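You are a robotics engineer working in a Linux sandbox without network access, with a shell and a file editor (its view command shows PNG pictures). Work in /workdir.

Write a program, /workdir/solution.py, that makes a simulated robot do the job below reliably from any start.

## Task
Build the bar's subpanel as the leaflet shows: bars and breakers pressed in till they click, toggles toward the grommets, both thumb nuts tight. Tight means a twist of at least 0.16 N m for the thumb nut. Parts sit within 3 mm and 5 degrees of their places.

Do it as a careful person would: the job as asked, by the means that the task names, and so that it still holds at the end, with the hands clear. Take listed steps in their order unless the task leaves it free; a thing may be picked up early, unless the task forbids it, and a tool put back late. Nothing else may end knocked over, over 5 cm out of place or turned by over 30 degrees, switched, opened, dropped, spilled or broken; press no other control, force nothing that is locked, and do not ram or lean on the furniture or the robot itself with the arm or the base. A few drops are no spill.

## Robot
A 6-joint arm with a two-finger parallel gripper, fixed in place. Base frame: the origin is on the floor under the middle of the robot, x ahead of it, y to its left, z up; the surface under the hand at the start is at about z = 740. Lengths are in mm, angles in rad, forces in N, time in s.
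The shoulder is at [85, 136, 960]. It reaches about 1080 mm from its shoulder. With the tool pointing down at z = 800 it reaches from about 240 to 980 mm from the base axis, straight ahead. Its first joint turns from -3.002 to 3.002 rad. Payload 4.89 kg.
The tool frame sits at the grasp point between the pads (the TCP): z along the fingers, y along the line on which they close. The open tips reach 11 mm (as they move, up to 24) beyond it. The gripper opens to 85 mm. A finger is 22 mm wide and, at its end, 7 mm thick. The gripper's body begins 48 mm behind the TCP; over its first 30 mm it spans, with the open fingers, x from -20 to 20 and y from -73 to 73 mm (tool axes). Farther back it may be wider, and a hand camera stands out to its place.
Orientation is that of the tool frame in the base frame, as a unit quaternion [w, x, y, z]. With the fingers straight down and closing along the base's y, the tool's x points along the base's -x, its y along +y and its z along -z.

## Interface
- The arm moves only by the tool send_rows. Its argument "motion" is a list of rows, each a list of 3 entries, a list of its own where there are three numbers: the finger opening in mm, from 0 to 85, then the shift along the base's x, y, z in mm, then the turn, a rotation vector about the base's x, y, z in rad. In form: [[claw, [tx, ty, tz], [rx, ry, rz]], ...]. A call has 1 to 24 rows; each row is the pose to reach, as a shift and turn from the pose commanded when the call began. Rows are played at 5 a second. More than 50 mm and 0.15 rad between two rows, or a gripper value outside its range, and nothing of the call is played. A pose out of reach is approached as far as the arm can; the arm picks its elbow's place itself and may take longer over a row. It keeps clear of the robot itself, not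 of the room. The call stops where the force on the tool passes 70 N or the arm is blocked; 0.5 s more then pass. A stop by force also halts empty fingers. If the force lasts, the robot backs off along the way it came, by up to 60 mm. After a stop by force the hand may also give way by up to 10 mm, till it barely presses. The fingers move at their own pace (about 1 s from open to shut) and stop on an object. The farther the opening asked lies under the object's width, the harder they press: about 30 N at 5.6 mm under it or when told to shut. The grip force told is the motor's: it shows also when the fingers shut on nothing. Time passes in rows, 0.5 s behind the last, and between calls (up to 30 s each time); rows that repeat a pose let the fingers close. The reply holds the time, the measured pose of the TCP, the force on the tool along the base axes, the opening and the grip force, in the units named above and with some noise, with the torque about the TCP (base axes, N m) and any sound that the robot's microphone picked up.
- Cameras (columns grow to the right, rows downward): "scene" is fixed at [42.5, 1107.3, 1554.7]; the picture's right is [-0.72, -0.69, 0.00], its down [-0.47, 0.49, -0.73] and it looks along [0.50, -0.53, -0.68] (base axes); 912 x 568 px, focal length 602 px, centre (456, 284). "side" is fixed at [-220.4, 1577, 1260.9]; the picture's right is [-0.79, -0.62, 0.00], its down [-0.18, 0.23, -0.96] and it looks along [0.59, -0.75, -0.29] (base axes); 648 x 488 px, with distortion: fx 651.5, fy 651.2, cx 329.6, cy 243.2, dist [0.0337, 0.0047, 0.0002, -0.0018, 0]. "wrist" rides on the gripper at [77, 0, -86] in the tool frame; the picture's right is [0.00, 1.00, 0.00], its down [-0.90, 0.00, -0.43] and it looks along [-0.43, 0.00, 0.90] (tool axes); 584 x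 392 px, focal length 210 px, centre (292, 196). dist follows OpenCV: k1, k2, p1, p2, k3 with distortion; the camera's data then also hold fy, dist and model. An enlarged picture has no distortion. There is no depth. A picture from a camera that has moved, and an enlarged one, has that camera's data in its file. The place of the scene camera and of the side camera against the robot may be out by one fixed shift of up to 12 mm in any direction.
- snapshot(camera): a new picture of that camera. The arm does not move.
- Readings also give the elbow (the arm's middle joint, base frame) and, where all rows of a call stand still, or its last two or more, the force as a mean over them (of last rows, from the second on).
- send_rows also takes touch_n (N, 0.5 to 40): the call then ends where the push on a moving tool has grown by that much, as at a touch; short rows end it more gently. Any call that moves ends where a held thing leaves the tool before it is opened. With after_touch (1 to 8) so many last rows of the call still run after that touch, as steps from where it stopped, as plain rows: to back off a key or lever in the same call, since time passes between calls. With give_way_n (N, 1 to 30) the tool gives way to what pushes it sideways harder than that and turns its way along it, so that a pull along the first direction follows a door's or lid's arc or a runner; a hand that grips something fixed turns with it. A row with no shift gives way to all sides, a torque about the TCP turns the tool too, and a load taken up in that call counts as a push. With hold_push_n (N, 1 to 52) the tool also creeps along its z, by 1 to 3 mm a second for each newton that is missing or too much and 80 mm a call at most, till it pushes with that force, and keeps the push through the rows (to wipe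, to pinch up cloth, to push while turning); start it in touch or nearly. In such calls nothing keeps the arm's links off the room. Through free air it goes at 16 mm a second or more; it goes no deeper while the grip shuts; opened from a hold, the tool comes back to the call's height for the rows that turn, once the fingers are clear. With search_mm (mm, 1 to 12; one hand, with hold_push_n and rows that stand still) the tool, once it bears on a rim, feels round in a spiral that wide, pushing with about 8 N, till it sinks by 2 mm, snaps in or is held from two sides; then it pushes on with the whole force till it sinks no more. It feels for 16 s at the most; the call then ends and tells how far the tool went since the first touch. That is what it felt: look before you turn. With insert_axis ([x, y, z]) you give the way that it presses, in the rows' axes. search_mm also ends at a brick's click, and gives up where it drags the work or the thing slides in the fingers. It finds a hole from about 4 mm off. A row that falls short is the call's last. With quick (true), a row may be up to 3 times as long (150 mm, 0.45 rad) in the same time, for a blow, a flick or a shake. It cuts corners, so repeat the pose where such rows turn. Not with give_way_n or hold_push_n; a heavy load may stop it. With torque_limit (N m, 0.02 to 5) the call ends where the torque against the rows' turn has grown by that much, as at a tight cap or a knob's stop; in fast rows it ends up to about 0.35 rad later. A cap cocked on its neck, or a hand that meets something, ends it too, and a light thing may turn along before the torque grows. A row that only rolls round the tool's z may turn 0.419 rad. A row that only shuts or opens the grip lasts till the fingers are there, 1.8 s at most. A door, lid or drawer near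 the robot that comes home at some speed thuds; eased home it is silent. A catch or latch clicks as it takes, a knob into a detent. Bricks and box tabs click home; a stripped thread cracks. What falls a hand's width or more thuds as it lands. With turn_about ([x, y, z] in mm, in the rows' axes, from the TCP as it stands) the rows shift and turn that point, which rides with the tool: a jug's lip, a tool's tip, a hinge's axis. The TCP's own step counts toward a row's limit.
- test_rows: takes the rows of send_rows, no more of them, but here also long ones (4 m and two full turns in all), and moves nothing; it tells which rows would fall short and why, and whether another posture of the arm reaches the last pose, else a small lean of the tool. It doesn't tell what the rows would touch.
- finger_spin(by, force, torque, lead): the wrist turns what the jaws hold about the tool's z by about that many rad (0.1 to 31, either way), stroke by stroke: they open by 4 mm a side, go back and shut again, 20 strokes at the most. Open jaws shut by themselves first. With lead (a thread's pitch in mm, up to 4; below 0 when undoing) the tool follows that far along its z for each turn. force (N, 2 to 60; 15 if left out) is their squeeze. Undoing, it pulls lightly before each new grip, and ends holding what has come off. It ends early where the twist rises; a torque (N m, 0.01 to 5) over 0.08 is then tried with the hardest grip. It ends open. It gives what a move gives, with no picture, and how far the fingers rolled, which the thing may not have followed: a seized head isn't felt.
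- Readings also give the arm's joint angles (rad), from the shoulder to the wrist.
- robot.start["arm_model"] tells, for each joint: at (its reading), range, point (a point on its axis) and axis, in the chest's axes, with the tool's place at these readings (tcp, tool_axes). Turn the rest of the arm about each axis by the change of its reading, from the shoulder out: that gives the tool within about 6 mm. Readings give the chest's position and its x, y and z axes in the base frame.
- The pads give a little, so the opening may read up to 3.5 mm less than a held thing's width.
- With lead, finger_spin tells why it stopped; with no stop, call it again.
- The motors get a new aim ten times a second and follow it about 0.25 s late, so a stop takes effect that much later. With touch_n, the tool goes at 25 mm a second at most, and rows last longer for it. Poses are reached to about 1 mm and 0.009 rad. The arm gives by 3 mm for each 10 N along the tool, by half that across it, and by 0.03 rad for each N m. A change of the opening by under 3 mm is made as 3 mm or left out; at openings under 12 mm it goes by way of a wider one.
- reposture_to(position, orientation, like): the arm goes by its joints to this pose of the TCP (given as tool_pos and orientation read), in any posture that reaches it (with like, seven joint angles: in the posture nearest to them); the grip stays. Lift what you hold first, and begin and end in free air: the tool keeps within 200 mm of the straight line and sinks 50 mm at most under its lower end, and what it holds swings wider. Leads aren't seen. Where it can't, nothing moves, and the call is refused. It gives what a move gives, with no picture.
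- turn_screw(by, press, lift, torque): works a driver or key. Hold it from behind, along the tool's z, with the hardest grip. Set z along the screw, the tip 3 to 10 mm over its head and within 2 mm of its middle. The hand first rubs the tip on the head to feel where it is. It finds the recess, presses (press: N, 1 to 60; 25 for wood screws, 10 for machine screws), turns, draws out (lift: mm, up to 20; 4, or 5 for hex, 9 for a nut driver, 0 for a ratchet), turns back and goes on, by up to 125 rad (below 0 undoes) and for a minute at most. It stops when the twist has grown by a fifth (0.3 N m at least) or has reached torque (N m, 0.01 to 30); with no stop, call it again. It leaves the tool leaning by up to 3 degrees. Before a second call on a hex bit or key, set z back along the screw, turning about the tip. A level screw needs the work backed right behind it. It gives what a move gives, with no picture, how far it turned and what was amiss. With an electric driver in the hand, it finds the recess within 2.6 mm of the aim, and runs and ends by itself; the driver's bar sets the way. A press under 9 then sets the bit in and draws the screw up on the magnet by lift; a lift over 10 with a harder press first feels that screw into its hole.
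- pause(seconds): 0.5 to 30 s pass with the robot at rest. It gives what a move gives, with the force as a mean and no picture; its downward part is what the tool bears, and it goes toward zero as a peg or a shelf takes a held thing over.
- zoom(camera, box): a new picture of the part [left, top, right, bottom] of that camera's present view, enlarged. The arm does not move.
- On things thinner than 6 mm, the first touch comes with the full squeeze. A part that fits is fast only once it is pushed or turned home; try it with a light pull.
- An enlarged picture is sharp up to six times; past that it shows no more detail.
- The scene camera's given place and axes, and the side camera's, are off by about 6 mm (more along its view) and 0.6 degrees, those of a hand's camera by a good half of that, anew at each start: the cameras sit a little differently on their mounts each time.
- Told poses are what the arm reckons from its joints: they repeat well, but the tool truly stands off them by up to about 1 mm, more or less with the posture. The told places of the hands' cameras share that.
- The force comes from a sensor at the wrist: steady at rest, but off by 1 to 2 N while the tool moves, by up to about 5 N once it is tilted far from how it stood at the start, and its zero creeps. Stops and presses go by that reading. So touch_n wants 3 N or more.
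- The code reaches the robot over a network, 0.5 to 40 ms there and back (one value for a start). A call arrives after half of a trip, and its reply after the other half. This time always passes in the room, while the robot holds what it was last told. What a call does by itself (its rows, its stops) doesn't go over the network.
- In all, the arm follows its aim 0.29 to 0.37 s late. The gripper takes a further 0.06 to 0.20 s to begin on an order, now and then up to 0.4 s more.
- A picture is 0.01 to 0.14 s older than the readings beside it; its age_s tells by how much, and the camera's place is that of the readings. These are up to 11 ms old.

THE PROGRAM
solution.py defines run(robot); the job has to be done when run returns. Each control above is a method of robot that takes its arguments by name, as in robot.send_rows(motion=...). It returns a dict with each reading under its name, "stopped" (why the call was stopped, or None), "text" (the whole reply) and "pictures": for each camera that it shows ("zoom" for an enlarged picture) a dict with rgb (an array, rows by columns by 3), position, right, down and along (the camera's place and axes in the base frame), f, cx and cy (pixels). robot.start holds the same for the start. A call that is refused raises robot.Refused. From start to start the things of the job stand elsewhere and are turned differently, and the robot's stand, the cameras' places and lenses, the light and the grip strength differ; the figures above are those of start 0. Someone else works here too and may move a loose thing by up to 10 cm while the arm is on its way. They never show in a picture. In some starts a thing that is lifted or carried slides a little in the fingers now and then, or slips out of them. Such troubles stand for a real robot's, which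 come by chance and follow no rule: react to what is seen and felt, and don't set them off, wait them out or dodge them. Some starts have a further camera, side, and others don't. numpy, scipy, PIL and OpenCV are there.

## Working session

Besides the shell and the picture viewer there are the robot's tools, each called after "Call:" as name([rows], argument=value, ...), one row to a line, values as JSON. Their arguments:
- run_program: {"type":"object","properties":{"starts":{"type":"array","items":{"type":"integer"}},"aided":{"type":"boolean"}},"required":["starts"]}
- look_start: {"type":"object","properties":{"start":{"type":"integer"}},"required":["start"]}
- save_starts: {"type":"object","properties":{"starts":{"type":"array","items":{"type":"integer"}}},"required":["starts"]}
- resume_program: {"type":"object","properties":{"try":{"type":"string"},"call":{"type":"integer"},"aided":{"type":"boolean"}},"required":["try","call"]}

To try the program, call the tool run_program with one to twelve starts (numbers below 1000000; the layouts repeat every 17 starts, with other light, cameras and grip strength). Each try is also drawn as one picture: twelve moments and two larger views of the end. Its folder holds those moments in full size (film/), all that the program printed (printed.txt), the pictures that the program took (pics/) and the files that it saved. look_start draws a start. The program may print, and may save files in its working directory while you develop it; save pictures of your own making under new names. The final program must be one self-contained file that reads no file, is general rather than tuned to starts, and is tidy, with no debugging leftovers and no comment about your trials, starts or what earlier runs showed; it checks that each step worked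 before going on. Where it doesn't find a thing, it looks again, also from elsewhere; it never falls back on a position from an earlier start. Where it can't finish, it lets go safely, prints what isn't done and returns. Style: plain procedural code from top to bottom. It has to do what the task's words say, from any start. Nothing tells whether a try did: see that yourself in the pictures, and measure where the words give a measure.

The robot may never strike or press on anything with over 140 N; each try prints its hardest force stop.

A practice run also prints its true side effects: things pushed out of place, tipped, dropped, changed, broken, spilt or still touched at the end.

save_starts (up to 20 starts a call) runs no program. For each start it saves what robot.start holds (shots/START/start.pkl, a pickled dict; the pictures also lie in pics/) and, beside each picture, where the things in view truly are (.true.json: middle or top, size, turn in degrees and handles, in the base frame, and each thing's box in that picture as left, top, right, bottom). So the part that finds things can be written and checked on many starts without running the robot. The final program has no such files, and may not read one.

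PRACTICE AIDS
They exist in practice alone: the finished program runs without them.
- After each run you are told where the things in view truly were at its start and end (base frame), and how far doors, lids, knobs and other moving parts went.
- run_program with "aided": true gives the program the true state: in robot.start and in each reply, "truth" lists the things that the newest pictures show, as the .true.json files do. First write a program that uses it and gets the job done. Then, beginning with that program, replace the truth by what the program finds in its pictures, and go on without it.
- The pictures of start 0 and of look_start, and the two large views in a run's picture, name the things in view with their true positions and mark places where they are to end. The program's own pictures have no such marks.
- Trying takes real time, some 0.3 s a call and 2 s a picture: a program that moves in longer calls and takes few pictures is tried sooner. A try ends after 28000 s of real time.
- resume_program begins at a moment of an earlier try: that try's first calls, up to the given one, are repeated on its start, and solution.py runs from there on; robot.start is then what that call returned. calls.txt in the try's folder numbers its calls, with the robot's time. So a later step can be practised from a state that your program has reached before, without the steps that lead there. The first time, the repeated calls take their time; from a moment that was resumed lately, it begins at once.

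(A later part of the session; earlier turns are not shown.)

```bash
cd /workdir && cat src/c_edges.py src/d_boxes.py src/e_search.py
```

```text
# ---------------------------------------------------------------- fitting shapes to pictures


def cast(solids, eye, rays):
    """The first hit of each ray: its distance, the solid's number (-1 for none) and the normal."""
    origin = eye - solids[:, :3]
    half, round_axis = solids[:, 3:6], solids[:, 6].astype(int)
    rays = np.where(np.abs(rays) < 1e-9, 1e-9, rays)
    mid, span = -origin / rays[:, None], half / np.abs(rays[:, None])
    near, far = mid - span, mid + span
    for m in np.flatnonzero(round_axis >= 0):
        cross = [k for k in range(3) if k != round_axis[m]]
        o, d = origin[m, cross], rays[:, cross]
        a, b = (d * d).sum(1), d @ o
        disc = b * b - a * (o @ o - half[m, cross[0]] ** 2)
        root = np.sqrt(np.maximum(disc, 0))
        near[:, m, cross] = np.where(disc > 0, (-b - root) / a, 1e9)[:, None]
        far[:, m, cross] = ((-b + root) / a)[:, None]
    enter = near.max(2)
    enter[(enter > far.min(2)) | (enter < 0)] = 1e9
    which = enter.argmin(1)
    rows = np.arange(len(rays))
    depth, face = enter[rows, which], near[rows, which].argmax(1)
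    normal = np.zeros_like(rays)
    normal[rows, face] = -np.sign(rays[rows, face])
    curved = (round_axis[which] >= 0) & (face != round_axis[which]) & (depth < 1e9)
    radial = origin[which[curved]] + rays[curved] * depth[curved, None]
    radial[np.arange(len(radial)), round_axis[which[curved]]] = 0
    normal[curved] = unit(radial)
    return depth, np.where(depth < 1e9, which, -1), normal


def outline(solids, eye, step):
    """Points along the solids' edges and round sides, with their directions and solids."""
    points, tangents, owners = [], [], []
    axes = np.eye(3)
    for m, solid in enumerate(solids):
        centre, half, round_axis = solid[:3], solid[3:6], int(solid[6])
        local = eye - centre
        for k in range(3) if round_axis < 0 else [round_axis]:
            i, j = (k + 1) % 3, (k + 2) % 3
            if round_axis < 0:
                offsets = [a * half[i] * axes[i] + b * half[j] * axes[j] for a in (-1, 1) for b in (-1, 1)
                           if a * local[i] > half[i] or b * local[j] > half[j]]
            else:
                toward = np.arctan2(local[j], local[i])
                spread = np.arccos(min(1, half[i] / (np.hypot(local[i], local[j]) + 1e-9)))
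                offsets = [half[i] * (np.cos(a) * axes[i] + np.sin(a) * axes[j])
                           for a in (toward - spread, toward + spread)]
                a = np.linspace(0, 2 * np.pi, max(8, int(6.3 * half[i] / step)), endpoint=False)[:, None] + 0.2
                for end in (-1, 1) if half[k] > 0.3 else (np.sign(local[k]),):
                    points.append(centre + end * half[k] * axes[k] + half[i] * (np.cos(a) * axes[i] + np.sin(a) * axes[j]))
                    tangents.append(np.cos(a) * axes[j] - np.sin(a) * axes[i])
                    owners += [m] * len(a)
            if half[k] < 2.1:
                continue
            count = max(1, int(2 * (half[k] - 1) / step))
            run = ((np.arange(count) + 0.5) / count * 2 - 1)[:, None] * (half[k] - 1) * axes[k]
            for offset in offsets:
                points.append(centre + offset + run)
                tangents.append(np.tile(axes[k], (count, 1)))
                owners += [m] * count
    return np.vstack(points), np.vstack(tangents), np.array(owners)


def seen_edges(solids, eye, up, step):
    """The edge points that show from eye, with the step in brightness expected across each."""
    points, tangents, owners = outline(solids, eye, step)
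    reach = np.linalg.norm(points - eye, axis=1)
    across = unit(np.cross(points - eye, tangents))
    sides = [cast(solids, eye, unit(points + s * 0.35 * across - eye)) for s in (-1, 1)]
    (d0, m0, n0), (d1, m1, n1) = sides
    paint = [np.where(m < 0, NOTHING, solids[m, 7]).astype(int) for m in (m0, m1)]
    differs = (paint[0] != paint[1]) | ((n0 * n1).sum(1) < 0.7) | (np.abs(d0 - d1) > 4)
    keep = differs & (np.minimum(d0, d1) > reach - np.where(solids[owners, 6] < 0, 2.5, 4)) & ((m0 == owners) | (m1 == owners))
    shade = [BRIGHTNESS[p] * np.where(p == NOTHING, 1, 0.6 + 0.4 * (n @ up)) for p, n in zip(paint, (n0, n1))]
    return points[keep], tangents[keep], owners[keep], (shade[1] - shade[0])[keep], (np.maximum(d0, d1) > 1e8)[keep]


def project(view, points):
    local = apply(inv(view["pose"]), points)
    return local[..., :2] / np.maximum(local[..., 2:], 1e-3) * view["f"] + view["centre"]


def sample(image, pixels):
    flat = pixels.reshape(-1, pixels.shape[-2], 2).astype(np.float32)
    values = cv2.remap(image, flat, None, cv2.INTER_LINEAR, borderMode=cv2.BORDER_REPLICATE)
    return values.reshape(pixels.shape[:-1] + image.shape[2:])


def in_picture(view, pixels, margin=3):
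    height, width = view["tone"].shape[:2]
    return ((pixels > margin) & (pixels < [width - 1 - margin, height - 1 - margin])).all(-1)


def match_edges(view, points, tangents, contrast, window):
    """Looks across each edge point, window mm to either side, for the picture's edge.

    Gives the edge's pixel, its normal, its strength and the pixels per mm there.
    """
    pixels = project(view, points)
    along = unit(project(view, points + 0.5 * tangents) - pixels)
    normal = np.stack([-along[:, 1], along[:, 0]], 1)
    scale = view["f"] / np.maximum(apply(inv(view["pose"]), points)[:, 2], 1)
    count = int(np.clip(2 * window * np.median(scale), 4, 90))
    steps = np.arange(-count - 2, count + 3) * 0.5
    line = pixels[:, None] + steps[:, None] * normal[:, None]
    profile = sum(sample(view["tone"], line + s * along[:, None]) for s in (-1.5, 0, 1.5)) / 3
    slope = profile[:, 2:] - profile[:, :-2]
    grey = slope.mean(2)
    strength = np.sqrt(grey ** 2 + 2 * ((slope - grey[..., None]) ** 2).mean(2))
    against = (np.abs(contrast) > 0.15)[:, None] & (grey * contrast[:, None] < 0)
    strength = strength * np.where(against, 0.3, 1)
    inner = strength[:, 1:-1]
    peaks = np.where((inner >= strength[:, :-2]) & (inner >= strength[:, 2:]), inner, 0)
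    best = (np.sqrt(peaks) * np.exp(-0.6 * (steps[2:-2] / steps[-3]) ** 2)).argmax(1)
    rows = np.arange(len(points))
    a, b, c = (strength[rows, best + k] for k in range(3))
    offset = steps[2:-2][best] + 0.25 * np.clip((a - c) / np.minimum(a - 2 * b + c, -1e-6), -1, 1)
    return pixels + offset[:, None] * normal, normal, peaks[rows, best] * in_picture(view, pixels), scale
# ---------------------------------------------------------------- room taken by things and by the hand

NO_BOXES = np.zeros((0, 15))


def boxes_of(solids, T):
    """Rows of centre, half sizes and the nine entries of the axes, for solids at pose T."""
    solids = np.asarray(solids, float)
    return np.hstack([apply(T, solids[:, :3]), solids[:, 3:6], np.tile(T[:3, :3].ravel(), (len(solids), 1))])


def tip_reach(gap):
    """How far the finger tips stand beyond the TCP at this opening."""
    return np.sqrt(57.5 ** 2 - (gap / 2 - 5.7) ** 2) - 33.3


def hand_boxes(gap):
    """The gripper in tool axes; the first two boxes are the pads."""
    tip, inner = tip_reach(gap), gap / 2
    boxes = [boxes_of([block(11, (s * inner, s * (inner + 7.5)), (tip - 37.5, tip), BLACK) for s in (-1, 1)], frame())]
    swing = np.arctan2(tip + 33.3, inner - 5.7) - np.radians(57.4)
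    crank = np.array([30.6 + 31.8 * np.cos(swing), -83.5 + 31.8 * np.sin(swing)])
    joint, heel = np.array([inner + 7.5, tip - 44.5]), np.array([inner + 25.5, tip - 51])
    links = [((13.2, -77.5), joint, 19.5, 5), (crank, heel, 13.5, 6), ((30.6, -83.5), crank, 9, 7),
             (joint, heel, 9, 6), (joint + (4, 0), (inner + 7.5, tip - 19), 7.5, 3.5)]
    for s in (-1, 1):
        for a, b, width, thick in links:
            a, b = np.array([0, s * a[0], a[1]]), np.array([0, s * b[0], b[1]])
            T = frame(rot("x", heading((b - a)[1:])), (a + b) / 2)
            boxes.append(boxes_of([block(width, np.linalg.norm(b - a) / 2 + thick, thick, BLACK)], T))
    boxes.append(boxes_of([block(20, 22, (-80, -48), BLACK), block(31, 38, (-110, -66), BLACK),
                           block((-60, -30), 19, (-120, -72), BLACK), block((30, 80), 10, (-124, -100), BLACK)], frame()))
    boxes.append(boxes_of([block(21, 21, (-26, -1), BLACK)], frame(rot("y", -25.5), (77, 0, -86))))
    return np.vstack(boxes)


def placed(boxes, poses):
    """The boxes carried along to each of the poses."""
    R = poses[..., None, :3, :3]
    centres = (R @ boxes[:, :3, None])[..., 0] + poses[..., None, :3, 3]
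    axes = (R @ boxes[:, 6:].reshape(-1, 3, 3)).reshape(centres.shape[:-1] + (9,))
    return np.concatenate([centres, np.broadcast_to(boxes[:, 3:6], centres.shape), axes], -1)


def in_box_axes(points, boxes):
    axes = boxes[:, 6:].reshape(-1, 3, 3)
    local = points @ axes.transpose(1, 0, 2).reshape(3, -1)
    return local.reshape(points.shape[:-1] + (len(boxes), 3)) - np.einsum("mi,mij->mj", boxes[:, :3], axes)


def point_gaps(points, boxes):
    """Distance from each point to each box, below zero inside it."""
    outside = np.abs(in_box_axes(points, boxes)) - boxes[:, 3:6]
    return np.sqrt((np.maximum(outside, 0) ** 2).sum(-1)) + np.minimum(outside.max(-1), 0)


def box_gaps(first, second):
    """The widest gap that any separating plane leaves between the boxes of each pair."""
    A, B = (b[:, 6:].reshape(-1, 3, 3).transpose(0, 2, 1) for b in (first, second))
    crossed = np.cross(A[:, :, None], B[:, None]).reshape(-1, 9, 3)
    axes = unit(np.concatenate([A, B, np.where((np.abs(crossed) < 1e-3).all(-1, keepdims=True), A[:, :1], crossed)], 1))
    spread = sum(np.abs(axes @ M.transpose(0, 2, 1)) @ b[:, 3:6, None] for M, b in ((A, first), (B, second)))
    return (np.abs(axes @ (second[:, :3] - first[:, :3])[:, :, None]) - spread).max((1, 2))


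def hidden(view, points, boxes):
    """Whether one of the boxes, or the hand, is between the camera and each point."""
    boxes = np.vstack([boxes, view["hand"]])
    eye = in_box_axes(view["pose"][:3, 3], boxes)
    rays = in_box_axes(points, boxes) - eye
    rays = np.where(np.abs(rays) < 1e-9, 1e-9, rays)
    mid, span = -eye / rays, boxes[:, 3:6] / np.abs(rays)
    enter = (mid - span).max(-1)
    return ((enter < (mid + span).min(-1)) & (enter > 0) & (enter < 0.995)).any(-1)


def grown(boxes, by):
    return np.hstack([boxes[:, :3], boxes[:, 3:6] + by, boxes[:, 6:]])


def least_gaps(poses, shapes, boxes, limit):
    """At each pose, the least distance (up to limit) from the shapes that it carries to the boxes."""
    moved = placed(shapes, poses)
    span = np.linalg.norm(shapes[:, 3:6], axis=1)
    boxes = boxes[(point_gaps(poses[:, :3, 3], boxes) < (np.linalg.norm(shapes[:, :3], axis=1) + span).max() + limit).any(0)]
    least = np.full(len(poses), float(limit))
    k, m, n = np.nonzero(point_gaps(moved[..., :3], boxes) - span[:, None] < limit)
    if len(k):
        np.minimum.at(least, k, box_gaps(moved[k, m], boxes[n]))
    return least


def lowest(boxes):
    return boxes[..., 2] - (np.abs(boxes[..., 12:]) * boxes[..., 3:6]).sum(-1)


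def middle_of(thing):
    return apply(thing["pose"], KINDS[thing["kind"]]["middle"])


def thing_boxes(things):
    return np.vstack([NO_BOXES] + [boxes_of(KINDS[t["kind"]]["solids"], t["pose"]) for t in things if t["pose"] is not None])
# ---------------------------------------------------------------- exact poses from edges


def edge_terms(view, kind, T, window, blockers):
    """The kind's visible edge points at pose T, each with the edge that the picture has next to it."""
    eye = apply(inv(T), view["pose"][:3, 3])
    points, tangents, _, contrast, _ = seen_edges(kind["solids"], eye, T[2, :3], np.clip(kind["radius"] / 22, 1.2, 5))
    world = apply(T, points)
    keep = in_picture(view, project(view, world))
    keep[keep] = ~hidden(view, world[keep], blockers)
    if keep.sum() < 6:
        return None
    found = match_edges(view, world[keep], tangents[keep] @ T[:3, :3].T, contrast[keep], window)
    return (points[keep], *found, keep.mean())


def edge_errors(view, T, terms):
    points, pixels, normal, _, scale, _ = terms
    return ((project(view, apply(T, points)) - pixels) * normal).sum(1) / scale


def edge_weights(terms, errors, window):
    return np.minimum(terms[3] / 0.04, 1) / (1 + (errors / (0.3 * window)) ** 2) ** 2


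def fit(views, name, T, windows, freedom, blockers=NO_BOXES, axes=np.eye(3)):
    """Moves the pose T till the kind's edges lie on those in the views.

    freedom tells how far T may be out along (mm) and about (degrees) the given axes.
    Gives the pose, the share of the visible edges that were found, and the share that is visible.
    """
    kind = KINDS[name]
    pivot = frame(axes, apply(T, kind["middle"]))
    in_pivot = inv(pivot) @ T
    prior = np.diag(1 / (np.array(freedom, float) * np.repeat([1, np.pi / 180], 3) + 1e-6) ** 2)
    state, quality, visible = np.zeros(6), 0.0, 0.0
    for window in windows:
        T = nudged(pivot, state) @ in_pivot
        seen = [(v, terms) for v in views for terms in [edge_terms(v, kind, T, window, blockers)] if terms]
        if not seen:
            return T, 0.0, 0.0
        trials = [nudged(pivot, state + d) @ in_pivot for d in np.vstack([np.zeros(6), 1e-4 * np.eye(6)])]
        errors, *moved = [np.concatenate([edge_errors(v, P, terms) for v, terms in seen]) for P in trials]
        J = (np.array(moved) - errors).T / 1e-4
        terms = [np.concatenate([t[k] for _, t in seen]) for k in range(5)]
        step = np.zeros(6)
        for _ in range(6):
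            weights = edge_weights(terms, errors + J @ step, window) / max(0.7, window) ** 2
            step = -np.linalg.solve(J.T @ (J * weights[:, None]) + prior, J.T @ (weights * errors) + prior @ state)
        state = state + step
        near = np.abs(errors + J @ step) < 0.45 + 0.5 / terms[4]
        quality, visible = np.mean(near * np.minimum(terms[3] / 0.03, 1)), max(t[5] for _, t in seen)
    return nudged(pivot, state) @ in_pivot, quality, visible


# ---------------------------------------------------------------- finding things in pictures


def ramp(values, zero, one):
    return np.clip((values - zero) / (one - zero), 0, 1)


def paint_maps(view):
    """For each paint, how well each pixel suits it; the bright bench top serves as white."""
    if "paints" not in view:
        rgb = cv2.GaussianBlur(view["rgb"].astype(np.float32), (0, 0), 0.7)
        small = rgb[::4, ::4].reshape(-1, 3)
        pale = small[small.min(1) >= np.percentile(small.min(1), 85)]
        hue, saturation, value = cv2.split(cv2.cvtColor(rgb / np.median(pale, 0).astype(np.float32), cv2.COLOR_RGB2HSV))
        vivid = ramp(saturation, 0.3, 0.5) * ramp(value * saturation, 0.08, 0.16)

        def tint(centre, width):
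            return vivid * ramp(np.abs((hue - centre + 180) % 360 - 180), width + 8, width)

        maps = np.zeros((12,) + hue.shape, np.float32)
        maps[BLACK] = (1 - vivid) * ramp(value, 0.58, 0.38)
        maps[DIM] = (1 - vivid) * ramp(value, 0.8, 0.6)
        maps[GREY] = (1 - vivid) * ramp(value, 0.15, 0.35) * ramp(value, 1.0, 0.85)
        maps[WHITE] = (1 - vivid) * ramp(value, 0.4, 0.7)
        maps[METAL] = np.maximum((1 - vivid) * ramp(value, 0.25, 0.45), tint(47, 12))
        maps[RED], maps[ORANGE], maps[YELLOW] = tint(356, 9), tint(21, 9), tint(50, 9)
        maps[BLUE] = tint(218, 12) * ramp(saturation, 0.45, 0.6)
        maps[BRASS] = np.maximum(tint(47, 12), 0.5 * ramp(value, 1.02, 1.12))
        maps[COPPER] = np.maximum(tint(28, 20), ramp(value, 0.9, 1.05))
        view["paints"] = maps
    return view["paints"]


def feature_maps(view, shrink):
    """The paint maps and six maps of edges by direction, at 1 / shrink of the picture's size."""
    if shrink not in view:
        def reduced(image):
            return cv2.resize(image, None, fx=1 / shrink, fy=1 / shrink, interpolation=cv2.INTER_AREA)

        tone = reduced(view["tone"])
        gx, gy = (cv2.Sobel(tone, cv2.CV_32F, k, 1 - k, scale=0.25) for k in (1, 0))
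        edges = []
        for a in np.radians(np.arange(0, 180, 30)):
            across = np.abs(gx * np.cos(a) + gy * np.sin(a)).max(2)
            along = np.abs(gy * np.cos(a) - gx * np.sin(a)).max(2)
            edge = np.maximum(across - along, 0).astype(np.float32)
            edges.append(cv2.GaussianBlur(edge / (edge + 0.05), (0, 0), 0.7))
        view[shrink] = np.stack([reduced(m) for m in paint_maps(view)] + edges)
    return view[shrink]


def appearance(kind, eye):
    """Sample points on the kind as seen from about eye: points, tangents, paints (0 on edges),
    groups (the paint, or 12 for points around it that should not have it) and each group's share in the score."""
    offset = eye - kind["middle"]
    key = (*np.round(unit(offset) * 5).astype(int), int(round(2 * np.log2(np.linalg.norm(offset)))))
    if key not in kind["looks"]:
        solids, radius = kind["solids"], kind["radius"]
        toward = unit(np.array(key[:3]) + [0.011, 0.007, 0.003])
        eye = kind["middle"] + toward * 2 ** (key[3] / 2)
        edges, tangents, owners, _, outer = seen_edges(solids, eye, toward, radius / 7)
        edges, tangents, owners, outer = (a[::1 + len(edges) // 130] for a in (edges, tangents, owners, outer))
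        across = unit(np.cross(toward, [0.6, 0.8, 0]))
        grid = np.stack(np.meshgrid(*[np.linspace(-radius, radius, 36)] * 2), -1).reshape(-1, 2)
        rays = unit(kind["middle"] + grid @ [across, np.cross(toward, across)] - eye)
        depth, which, _ = cast(solids, eye, rays)
        paints = np.where(which < 0, NOTHING, solids[which, 7]).astype(int)
        groups = [(edges, tangents, np.zeros(len(edges), int), np.zeros(len(edges), int))]
        for paint in np.unique(paints[paints > 0]):
            chosen = np.flatnonzero(paints == paint)
            chosen = chosen[np.linspace(0, len(chosen) - 1, min(len(chosen), 24)).astype(int)]
            groups.append((eye + rays[chosen] * depth[chosen, None], rays[chosen], paints[chosen], paints[chosen]))
        shares = np.sqrt(np.bincount(paints, minlength=12))
        shares[0] = 0
        shares = 0.5 * shares / shares.sum()
        shares[0] = 0.5
        outer &= ~np.isin(solids[owners, 7], (WHITE, METAL))
        side = unit(np.cross(edges - eye, tangents))[outer]
        inward = cast(solids, eye, unit(edges[outer] + 0.5 * side - eye))[1] >= 0
        around = edges[outer] + np.where(inward, -1, 1)[:, None] * side * (1.5 + radius / 15)
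        groups.append((around, side, solids[owners[outer], 7].astype(int), np.full(len(around), 12)))
        kind["looks"][key] = [np.concatenate(column) for column in zip(*groups)] + [shares]
    return kind["looks"][key]


def likeness(view, name, poses, shifts, step, blockers=NO_BOXES):
    """How well the kind suits the picture at each pose, moved by each of the shifts (about step apart)."""
    kind = KINDS[name]
    middle = apply(poses[0], kind["middle"])
    scale = view["f"] / max(30, apply(inv(view["pose"]), middle)[2])
    shrink = float(np.clip(2 ** (np.round(2 * np.log2(scale * step * 0.6)) / 2), 1, 16))
    maps = feature_maps(view, shrink)
    height, width = maps.shape[1:]
    slide = np.rint((project(view, middle + shifts) - project(view, middle)) / shrink).astype(np.int32)
    scores = np.zeros((len(poses), len(shifts)))
    for k, T in enumerate(poses):
        points, tangents, paints, groups, shares = appearance(kind, apply(inv(T), view["pose"][:3, 3]))
        world = apply(T, points)
        pixels = project(view, world)
        along = project(view, world + tangents @ T[:3, :3].T) - pixels
        layer = np.where(paints > 0, paints, 12 + np.rint(np.arctan2(along[:, 0], -along[:, 1]) / np.pi * 6).astype(int) % 6)
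        shown = in_picture(view, pixels, 0)
        if len(blockers):
            shown &= ~hidden(view, world, blockers)
        at = np.rint((pixels[shown] + 0.5) / shrink - 0.5).astype(np.int32)
        u, v = (np.clip(at[:, None, i] + slide[:, i], 0, size - 1) for i, size in enumerate((width, height)))
        member = (groups[shown] == np.arange(13)[:, None]).astype(np.float32)
        unseen = 0.1 * np.bincount(groups, minlength=13)[:, None] + 0.01
        means = (member @ maps[layer[shown, None], v, u] + 0.15 * unseen) / (member.sum(1, keepdims=True) + unseen)
        scores[k] = np.exp(shares @ np.log(means[:12] + 0.03)) * (1 - 0.5 * means[12])
    return scores


def on_level(view, pixels, z):
    rays = np.concatenate([(pixels - view["centre"]) / view["f"], np.ones(pixels.shape[:-1] + (1,))], -1) @ view["pose"][:3, :3].T
    return view["pose"][:3, 3] + rays * (z - view["pose"][2, 3]) / np.minimum(rays[..., 2:], -0.05)


def square(reach, step):
    line = np.arange(-round(reach / step), round(reach / step) + 1) * step
    return np.stack(np.meshgrid(line, line, [0.0]), -1).reshape(-1, 3)


def search(views, name, spot, reach, rests, step=None, blockers=NO_BOXES):
    """Tries the kind in each way of resting and at each turn within reach of a spot; gives (score, pose), best first."""
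    kind = KINDS[name]
    step = step or np.clip(kind["radius"] / 13, 2, 9)
    shifts = square(reach, step)
    count = int(np.clip(np.pi * kind["radius"] / step, 18, 72))
    found = []
    for rest in rests:
        turns = np.arange(0, 360 / (kind["alike"] if abs(rest[2, 2]) > 0.99 else 1), 360 / count)
        poses = [frame(rot("z", a), spot) @ rest for a in turns]
        scores = np.mean([likeness(v, name, poses, shifts, step, blockers) for v in views], 0)
        best = scores.max(1)
        peaks = np.flatnonzero((best >= np.roll(best, 1)) & (best >= np.roll(best, -1)))
        found += [(best[k], shifted(poses[k], shifts[scores[k].argmax()])) for k in peaks[np.argsort(-best[peaks])][:2]]
    return sorted(found, key=lambda f: -f[0])


def likely_spots(view, name, ground, blockers):
    """The places on a grid of bench points where the picture shows the paints that give the kind away."""
    kind = KINDS[name]
    inner, outer, height, width = kind["mark"]
    step = np.linalg.norm(ground[0, 1] - ground[0, 0])
    pixels = project(view, ground + height * UP)
    if inner == NOTHING:
        tone = sample(view["tone"], pixels).mean(2)
        ring = [ndimage.shift(tone, 4 / step * np.array([np.cos(a), np.sin(a)]), order=1, mode="nearest")
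                for a in np.radians(np.arange(0, 360, 45))]
        core = ramp(np.min(ring, 0) - tone, 0.02, 0.15) * 8
    else:
        core = sample(paint_maps(view)[inner], pixels)
    around = (2.4 if outer == WHITE else 1.2) * kind["radius"]
    score = ndimage.uniform_filter(core * in_picture(view, pixels), int(width / step) | 1)
    score *= ndimage.uniform_filter(sample(paint_maps(view)[outer], pixels), int(around / step) | 1) ** (1 + (outer != WHITE)) + 0.01
    score = ndimage.gaussian_filter(score, 0.2 * width / step)
    peaks = (score == ndimage.maximum_filter(score, int(min(kind["radius"], 40) / step) | 1)) & (score > 0.005)
    peaks[peaks] = ~hidden(view, ground[peaks] + height * UP, blockers)
    return list(zip(score[peaks], ground[peaks]))


def polish(views, name, T, step, blockers):
    """The best pose on a finer grid of shifts and turns around T."""
    kind = KINDS[name]
    middle, shifts = apply(T, kind["middle"]), square(3 * step, step)
    turns = np.arange(-3, 4) * np.degrees(1.3 * step / kind["radius"])
    poses = [frame(rot("z", a), middle) @ shifted(T, -middle) for a in turns]
    scores = np.mean([likeness(v, name, poses, shifts, step, blockers) for v in views], 0)
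    k, m = np.unravel_index(scores.argmax(), scores.shape)
    return shifted(poses[k], shifts[m])


def refine(views, name, T, blockers=NO_BOXES, height=1.5):
    """From a rough resting pose to an exact one; gives the pose and how well it suits the views (0 to 1)."""
    step = np.clip(KINDS[name]["radius"] / 30, 1, 2.5)
    T = polish(views, name, T, step, blockers)
    tilt = 4 if name == "thumb nut" else 0.5
    T, edges, visible = fit(views, name, T, [2.5 * step, 1.5 * step, 1.2], (5, 5, height, tilt, tilt, 8), blockers)
    if name == "thumb nut" and abs(T[2, 2]) < 0.7:
        level = unit(np.cross(UP, T[:3, 2]))
        T = frame(np.column_stack([level, np.cross(T[:3, 2], level), T[:3, 2]]), T[:3, 3])
    colours = np.mean([likeness(v, name, [T], np.zeros((1, 3)), step, blockers) for v in views])
    return T, np.sqrt(edges * colours) * min(1, visible / 0.5)
```

```bash
cd /workdir && cat src/h_survey.py src/i_parts.py src/j_overview.py
```

```text
# ---------------------------------------------------------------- finding the enclosure


def ground_grid(centre, reach, step):
    points = square(reach, step)
    side = int(round(np.sqrt(len(points))))
    return points.reshape(side, side, 3) + [centre[0], centre[1], S.bench]


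def strip_poses(view, centre):
    """The likeliest poses of the enclosure, told by its long copper strip on the black platform."""
    ground = ground_grid(centre, 600, 4)
    pixels = project(view, ground + 12 * UP)
    copper, dark = (sample(paint_maps(view)[paint], pixels) * in_picture(view, pixels) for paint in (COPPER, BLACK))
    found = []
    for a in range(0, 360, 4):
        x, y, _ = (square(100, 4) @ rot("z", a)).T.reshape(3, 51, 51)
        score = 1.0
        for image, low, high in ((copper, 11, 29), (dark, -34, 6), (dark, 33, 45)):
            band = (np.abs(x) < 86) & (y > low) & (y < high)
            score = score * cv2.filter2D(image, -1, band / band.sum())
        found.append((score.max(), frame(rot("z", a), ground.reshape(-1, 3)[score.argmax()])))
    peaks = [f for k, f in enumerate(found) if f[0] >= max(found[k - 1][0], found[(k + 1) % len(found)][0])]
    return [T for score, T in sorted(peaks, key=lambda f: -f[0])[:4] if score > 0.1]


def find_enclosure():
    """Looks down from high up, first where the scene camera points and then all round."""
    scene = S.robot.start["pictures"]["scene"]
    hint = scene["position"] + scene["along"] * (S.bench - scene["position"][2]) / scene["along"][2]
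    for turn in (0, 25, -25, 60, -60, 100, -100):
        facing = outward(hint) + turn
        target = np.array([*(S.base + rot("z", facing) @ [740, 0, 0])[:2], S.bench])
        if not go_look(target, 560, [facing]):
            continue
        for rough in strip_poses(look(target, 400), target):
            close = look(rough[:3, 3], 170)
            T, quality = max((refine([close], "enclosure", P, height=5) for _, P in search(
                [close], "enclosure", rough[:3, 3], 40, KINDS["enclosure"]["usual"], 4)), key=lambda f: f[1])
            if quality > 0.45:
                return T
    raise Trouble("the enclosure was not found")


def calibrate(views, T):
    """Finds the hand camera's error on its mount, together with the enclosure's pose, from views of it."""
    kind = KINDS["enclosure"]
    prior = np.diag(1 / np.array([20, 20, 1, 0.002, 0.002, 0.1, 3, 3, 3, 0.005, 0.005, 0.005]) ** 2)
    T = frame(rot("z", heading(T[:3, 0])), [*T[:2, 3], S.bench])
    state = np.concatenate([np.zeros(6), S.camera_error])

    def errors_at(x, seen):
        return np.concatenate([edge_errors(dict(v, pose=nudged(v["told"], x[6:])), nudged(T, x[:6]), t) for v, t in seen])

    # Each view is first matched by itself, since together they disagree by the camera's error.
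    singles = [refine([v], "enclosure", search_near([v], "enclosure", T, 12), height=4)[0] for v in views]
    for window in (1.0, 1.5, 1.0, 0.7):
        seen = [(v, terms) for v, P in zip(views, singles) for terms in [edge_terms(v, kind, P, window, NO_BOXES)] if terms]
        terms = [np.concatenate([t[k] for _, t in seen]) for k in range(5)]
        for width in (10, 3, 1.5, window, window):
            errors = errors_at(state, seen)
            J = np.array([errors_at(state + d, seen) - errors for d in 1e-5 * np.eye(12)]).T / 1e-5
            weights = edge_weights(terms, errors, width) / 10
            state = state - np.linalg.solve(J.T @ (J * weights[:, None]) + prior, J.T @ (weights * errors) + prior @ state)
        S.camera_error = state[6:]
        singles = [nudged(T, state[:6])] * len(views)
        for v in views:
            v["pose"] = nudged(v["told"], S.camera_error)
    return singles[0]


def search_near(views, name, T, reach, blockers=NO_BOXES):
    """The best pose within reach of T that is turned as T is."""
    step = max(1.5, reach / 6)
    shifts = square(reach, step)
    scores = np.mean([likeness(v, name, [T], shifts, step, blockers) for v in views], 0)
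    return shifted(T, shifts[scores.argmax()])
# ---------------------------------------------------------------- finding the parts

SURE, LIKELY = 0.58, 0.44


def best_views(views, point, radius, blockers, count):
    """The views that show a ring round the point most fully and most nearly from above."""
    ring = point + radius * np.array([rot("z", a)[0] for a in range(0, 360, 45)] + [0 * UP])
    merits = [np.mean(in_picture(v, project(v, ring)) & ~hidden(v, ring, blockers)) ** 3
              * unit(v["pose"][:3, 3] - point)[2] ** 2 * np.sqrt(v["f"] / np.linalg.norm(v["pose"][:3, 3] - point)) for v in views]
    return [views[k] for k in np.argsort(merits)[::-1][:count] if merits[k] > 0.4 * max(merits) > 0]


def identify(views, name, spot, reach, blockers, rests):
    """The likeliest pose of the kind near a spot on the bench, as a thing; None if nothing there is like it."""
    kind = KINDS[name]
    views = best_views(views, spot + 20 * UP, (1.1 if name == "cover" else 0.7) * kind["radius"], blockers, 2)
    rough = search(views[:1], name, spot, reach, rests, blockers=blockers) if views else []
    fine = [refine(views, name, T, blockers) for score, T in rough[:3] if score > max(0.2, 0.85 * rough[0][0])]
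    return max((dict(kind=name, pose=T, quality=quality, placed=False) for T, quality in fine),
               key=lambda t: t["quality"], default=None)


def overlaps(thing, boxes):
    return least_gaps(thing["pose"][None], boxes_of(KINDS[thing["kind"]]["solids"], frame()), boxes, 0)[0] < -4


def sightings(views, name, count, blockers, rests):
    """The things of the kind that show in the views, best first; the search ends once count of them are sure."""
    kind = KINDS[name]
    spots = []
    for view in views:
        if name == "cover" or view["f"] > 1.2 * S.lens["f"]:
            centre = on_level(view, np.array(view["rgb"].shape[1::-1]) / 2, S.bench)
            spots += likely_spots(view, name, ground_grid(centre, 300, 2), grown(blockers, 2))
    found, tried = [], []
    for _, spot in sorted(spots, key=lambda s: -s[0]):
        if len(tried) > 10 + 3 * count or sum(t["quality"] > SURE for t in found) >= count:
            break
        if any(np.linalg.norm(spot - other) < min(30, 0.6 * kind["radius"]) for other in tried):
            continue
        tried.append(spot)
        thing = identify(views, name, spot, 110 if name == "cover" else 0.75 * kind["radius"], blockers, rests)
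        if thing and thing["quality"] > 0.3 and not overlaps(thing, blockers):
            rivals = [t for t in found if overlaps(thing, thing_boxes([t]))]
            if all(t["quality"] < thing["quality"] for t in rivals):
                found = [t for t in found if not any(t is rival for rival in rivals)] + [thing]
    return sorted(found, key=lambda t: -t["quality"])


def yellowness(views, thing):
    """How much more yellow than the bench a thing's middle looks; this tells brass from silver."""
    points = apply(thing["pose"], KINDS[thing["kind"]]["middle"] + square(3, 1.5) + [15, 0, 0])
    shares = []
    for view in best_views(views, middle_of(thing), 30, blockers_of(thing), 5):
        colour = sample(view["rgb"], project(view, points)).mean(0) / np.percentile(view["rgb"], 85, axis=(0, 1))
        shares.append(1 - colour[2] / colour[0])
    return np.mean(shares or [0])


# ---------------------------------------------------------------- finding what else stands on the bench


def depth_points(view, partners):
    """Points on the view's edges, each at the height at which the partner views agree with it best."""
    def reduced(v):
        lens = np.array([[v["f"], 0, v["centre"][0] - 0.25], [0, v["f"], v["centre"][1] - 0.25], [0, 0, 1.5]]) / 1.5
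        return cv2.resize(v["tone"].mean(2), None, fx=1 / 1.5, fy=1 / 1.5, interpolation=cv2.INTER_AREA), lens

    def local_mean(image):
        return cv2.blur(image, (5, 5))

    grey, lens = reduced(view)
    mean = local_mean(grey)
    spread = local_mean(grey * grey) - mean * mean
    eye, to_ray = view["pose"][:3, 3], view["pose"][:3, :3] @ np.linalg.inv(lens)
    drops = 1 / np.linspace(1 / (eye[2] - S.bench - 290), 1 / (eye[2] + 20), 150)
    votes = np.zeros((len(drops),) + grey.shape, np.float32)
    for partner in partners:
        image, other_lens = reduced(partner)
        for k, drop in enumerate(drops):
            warp = other_lens @ partner["pose"][:3, :3].T @ (drop * to_ray - np.outer(eye - partner["pose"][:3, 3], to_ray[2]))
            seen = cv2.warpPerspective(image, warp, grey.shape[::-1], flags=cv2.INTER_LINEAR | cv2.WARP_INVERSE_MAP)
            level = local_mean(seen)
            agreement = 2 * (local_mean(seen * grey) - level * mean) / (local_mean(seen * seen) - level * level + spread + 2e-5)
            votes[k] += cv2.blur(np.maximum(agreement * (np.abs(level - mean) < 0.15), 0) ** 2, (3, 3))
    best = votes.argmax(0)
    rival = np.where(np.abs(np.arange(len(drops))[:, None, None] - best) > 8, votes, 0).max(0)
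    edges = cv2.Canny((grey * 250).astype(np.uint8), 20, 50) > 0
    v, u = np.nonzero(edges & (votes.max(0) > np.maximum(1.4, rival + 0.3)))
    rays = np.column_stack([u, v, np.ones(len(u))]) @ to_ray.T
    points = eye - rays * (drops[best[v, u]] / rays[:, 2])[:, None]
    points = points[(points[:, 2] > S.bench + 9) & (points[:, 2] < S.bench + 285) & (rays[:, 2] < -0.3)]
    return points[~hidden(view, points, grown(view["hand"], 3))]


def find_boards(points):
    """The boxes of the leaflets that lean on their stands, from the points that lie on them."""
    boards, lean = [NO_BOXES], np.tan(np.radians(27))
    normals = np.array([rot("z", a)[:2, 1] for a in range(360)])
    while True:
        tall = points[points[:, 2] > S.bench + 80]
        feet = tall[:, :2] @ normals.T - (tall[:, 2:] - S.bench) * lean
        votes = np.array([np.histogram(foot, 1000, (-2000, 2000))[0] for foot in feet.T])
        votes = ndimage.uniform_filter1d(votes * 3.0, 3, axis=1)
        turn, cell = np.unravel_index(votes.argmax(), votes.shape)
        if votes.max() < 200:
            return np.vstack(boards)
        T = frame(rot("z", turn), [*(normals[turn] * (cell * 4 - 1998)), S.bench])
        local = apply(inv(T), points)
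        along = np.sort(local[(np.abs(local[:, 1] - local[:, 2] * lean) < 7) & (local[:, 2] > 60), 0])
        first = (np.searchsorted(along, along + 425) - np.arange(len(along))).argmax()
        low, high = np.percentile(along[(along >= along[first]) & (along < along[first] + 425)], [0.5, 99.5])
        spare = np.clip(420 - (high - low), 5, 70)
        span = (low - spare, high + spare)
        boards += [boxes_of([block(span, (0, 299), (-40, 2), NOTHING)], T @ frame(rot("x", 63))),
                   boxes_of([block(span, (100, 200), (0, 170), NOTHING)], T)]
        points = points[point_gaps(points, np.vstack(boards)).min(1) > 18]


def columns(points):
    """Boxes that stand on the bench and reach up to the points, wherever these make up a body of some size."""
    cells, cell_of, counts = np.unique(np.floor(points[:, :2] / 10).astype(int), axis=0, return_inverse=True, return_counts=True)
    solids, taken = [], []
    for k in np.flatnonzero(counts >= 6):
        inside = points[cell_of.ravel() == k]
        top = np.sort(inside[:, 2])[-3]
        if (inside[:, 2] > top - 12).sum() >= 6:
            solids.append(block(*np.percentile(inside[:, :2], [10, 90], axis=0).T + [-1.5, 1.5], (S.bench, top + 2), NOTHING))
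            taken.append(cells[k] - cells.min(0))
    if not solids:
        return NO_BOXES
    solids, at = np.array(solids), tuple(np.transpose(taken))
    grid = np.zeros(np.ptp(cells, axis=0) + 1, bool)
    grid[at] = True
    body = ndimage.label(grid, np.ones((3, 3)))[0][at]
    return boxes_of(solids[np.bincount(body, solids[:, 5] > 15)[body] >= 8], frame())
# ---------------------------------------------------------------- the first look round

NEAR_TILES = [(x, -170) for x in range(-400, 401, 200)] + [(x, 50) for x in range(400, -401, -200)]
FAR_TILES = [(-600, 50), (-600, -170), (-300, -390), (0, -390), (300, -390), (600, -170), (600, 50), (400, 270), (-400, 270)]


def begin(robot):
    S.robot = robot
    note(robot.start)
    measure_arm(robot.start)
    S.gap, S.held, S.things, S.bench, S.camera_error = 85.0, None, [], 740.0, np.zeros(6)
    S.lens = make_view(robot.start["pictures"]["wrist"])
    S.mount = inv(S.tool) @ S.lens["pose"]
    # Till the bench has been surveyed, the hand keeps out of the whole layer in which things may stand.
    layer = [block((330, 1500), 1500, (0, 275), NOTHING)]
    S.clutter = np.vstack([boxes_of(layer, frame(rot("z", a), [*S.base[:2], S.bench])) for a in range(0, 360, 45)])
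    S.boards, S.chance, S.variety = NO_BOXES, np.random.default_rng(0), 0.0


def survey_enclosure():
    slide(raised(S.tool, max(0, S.bench + 380 - S.tool[2, 3])), 45)
    T = find_enclosure()
    middle, views = apply(T, [0, 0, 30]), []
    for turn, distance, slants in ((0, 410, (13, 26, 40)), (-110, 410, (13, 2, -10, -22)), (110, 410, (13, 2, -10, -22)),
                                   (0, 470, (42, 50))):
        if go_look(middle, distance, [outward(middle) + turn, outward(middle) + 0.7 * turn], slants):
            views.append(look(middle, 135))
    S.box = dict(kind="enclosure", pose=calibrate(views, T), placed=True)
    S.things, S.bench = [S.box], S.box["pose"][2, 3]


def look_over(spot):
    """From high above a spot: an enlarged and a whole picture, and whole ones from two places close by."""
    if not any(go_look(spot, distance, [outward(spot)]) for distance in (440, 520, 620)):
        return []
    views, start = [look(spot, 170), look()], S.tool
    for aside in ([0, 60, 0], [-60, 0, 0]):
        T = pulled_in(shifted(start, rot("z", outward(spot)) @ aside))
        if reachable(T) and clearance([T], S.gap, obstacles())[0] > 5:
            slide(T, 45)
            views.append(look())
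    return views


def closer_look(thing):
    """Looks at a doubtful thing from right above and fits it anew."""
    middle = middle_of(thing)
    if any(go_look(middle, distance, [outward(middle)]) for distance in (400, 480, 600)):
        kind = KINDS[thing["kind"]]
        again = identify([look(middle, 1.2 * kind["radius"] + 20)], thing["kind"], np.array([*middle[:2], S.bench]),
                         10 + kind["radius"] / 4, blockers_of(thing), kind["usual"] + kind["unusual"])
        thing.update(again or dict(quality=0))


def find_parts(views):
    """Adds the parts that are still missing, as far as the views show them; tells whether all are there."""
    for name, kind in KINDS.items():
        missing = sum(step[0] == name for step in STEPS) - sum(t["kind"] == name for t in others(S.box))
        if missing > 0:
            found = sightings(views, name, missing, blockers_of(), kind["usual"])[:missing + 2]
            if sum(t["quality"] > SURE for t in found) < missing:
                for thing in found:
                    if thing["quality"] <= SURE:
                        closer_look(thing)
            for thing in sorted(found, key=lambda t: -t["quality"])[:missing]:
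                if thing["quality"] > LIKELY and not overlaps(thing, blockers_of()):
                    S.things.append(thing)
    return len(S.things) == len(STEPS) + 1


def survey():
    """Finds the enclosure, the parts, what else stands about, and the stretch of bench that is sure to be there."""
    survey_enclosure()
    views, points = [], np.zeros((0, 3))
    for tiles in (NEAR_TILES, FAR_TILES):
        groups = [group for x, y in tiles for group in [look_over(apply(S.box["pose"], [x, y, 0]))] if group]
        S.groups = groups  #D
        views += [view for group in groups for view in group[:2]]
        for group in groups:
            nearest = sorted((g[1] for g in groups), key=lambda v: np.linalg.norm(v["pose"][:3, 3] - group[1]["pose"][:3, 3]))
            points = np.vstack([points, depth_points(group[1], group[2:] + nearest[1:4])])
        S.boards = find_boards(points)
        if find_parts(views):
            break
    else:
        raise Trouble("not all parts were found")
    bars = sorted((t for t in S.things if t["kind"] == "bar"), key=lambda t: yellowness(views, t))
    S.things = others(*bars) + bars
    cover = next(t for t in S.things if t["kind"] == "cover")
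    hulls = [boxes_of([block(115, 80, (-20, 110), NOTHING)], t["pose"]) for t in (S.box, cover)]
    for boxes, margin in ((np.vstack([S.boards] + hulls), 18), (thing_boxes(S.things), 8)):
        points = points[point_gaps(points, boxes).min(1) > margin]
    S.clutter = np.vstack([columns(points), boxes_of([block(100, 75, (-12, -2), NOTHING)], cover["pose"])])
    corners = apply(S.box["pose"], [[x, y, 0] for x in (-115, 115) for y in (-80, 80)])
    S.free_bench = cv2.convexHull(np.array([middle_of(t) for t in S.things] + list(corners), np.float32)[:, :2].copy())
```

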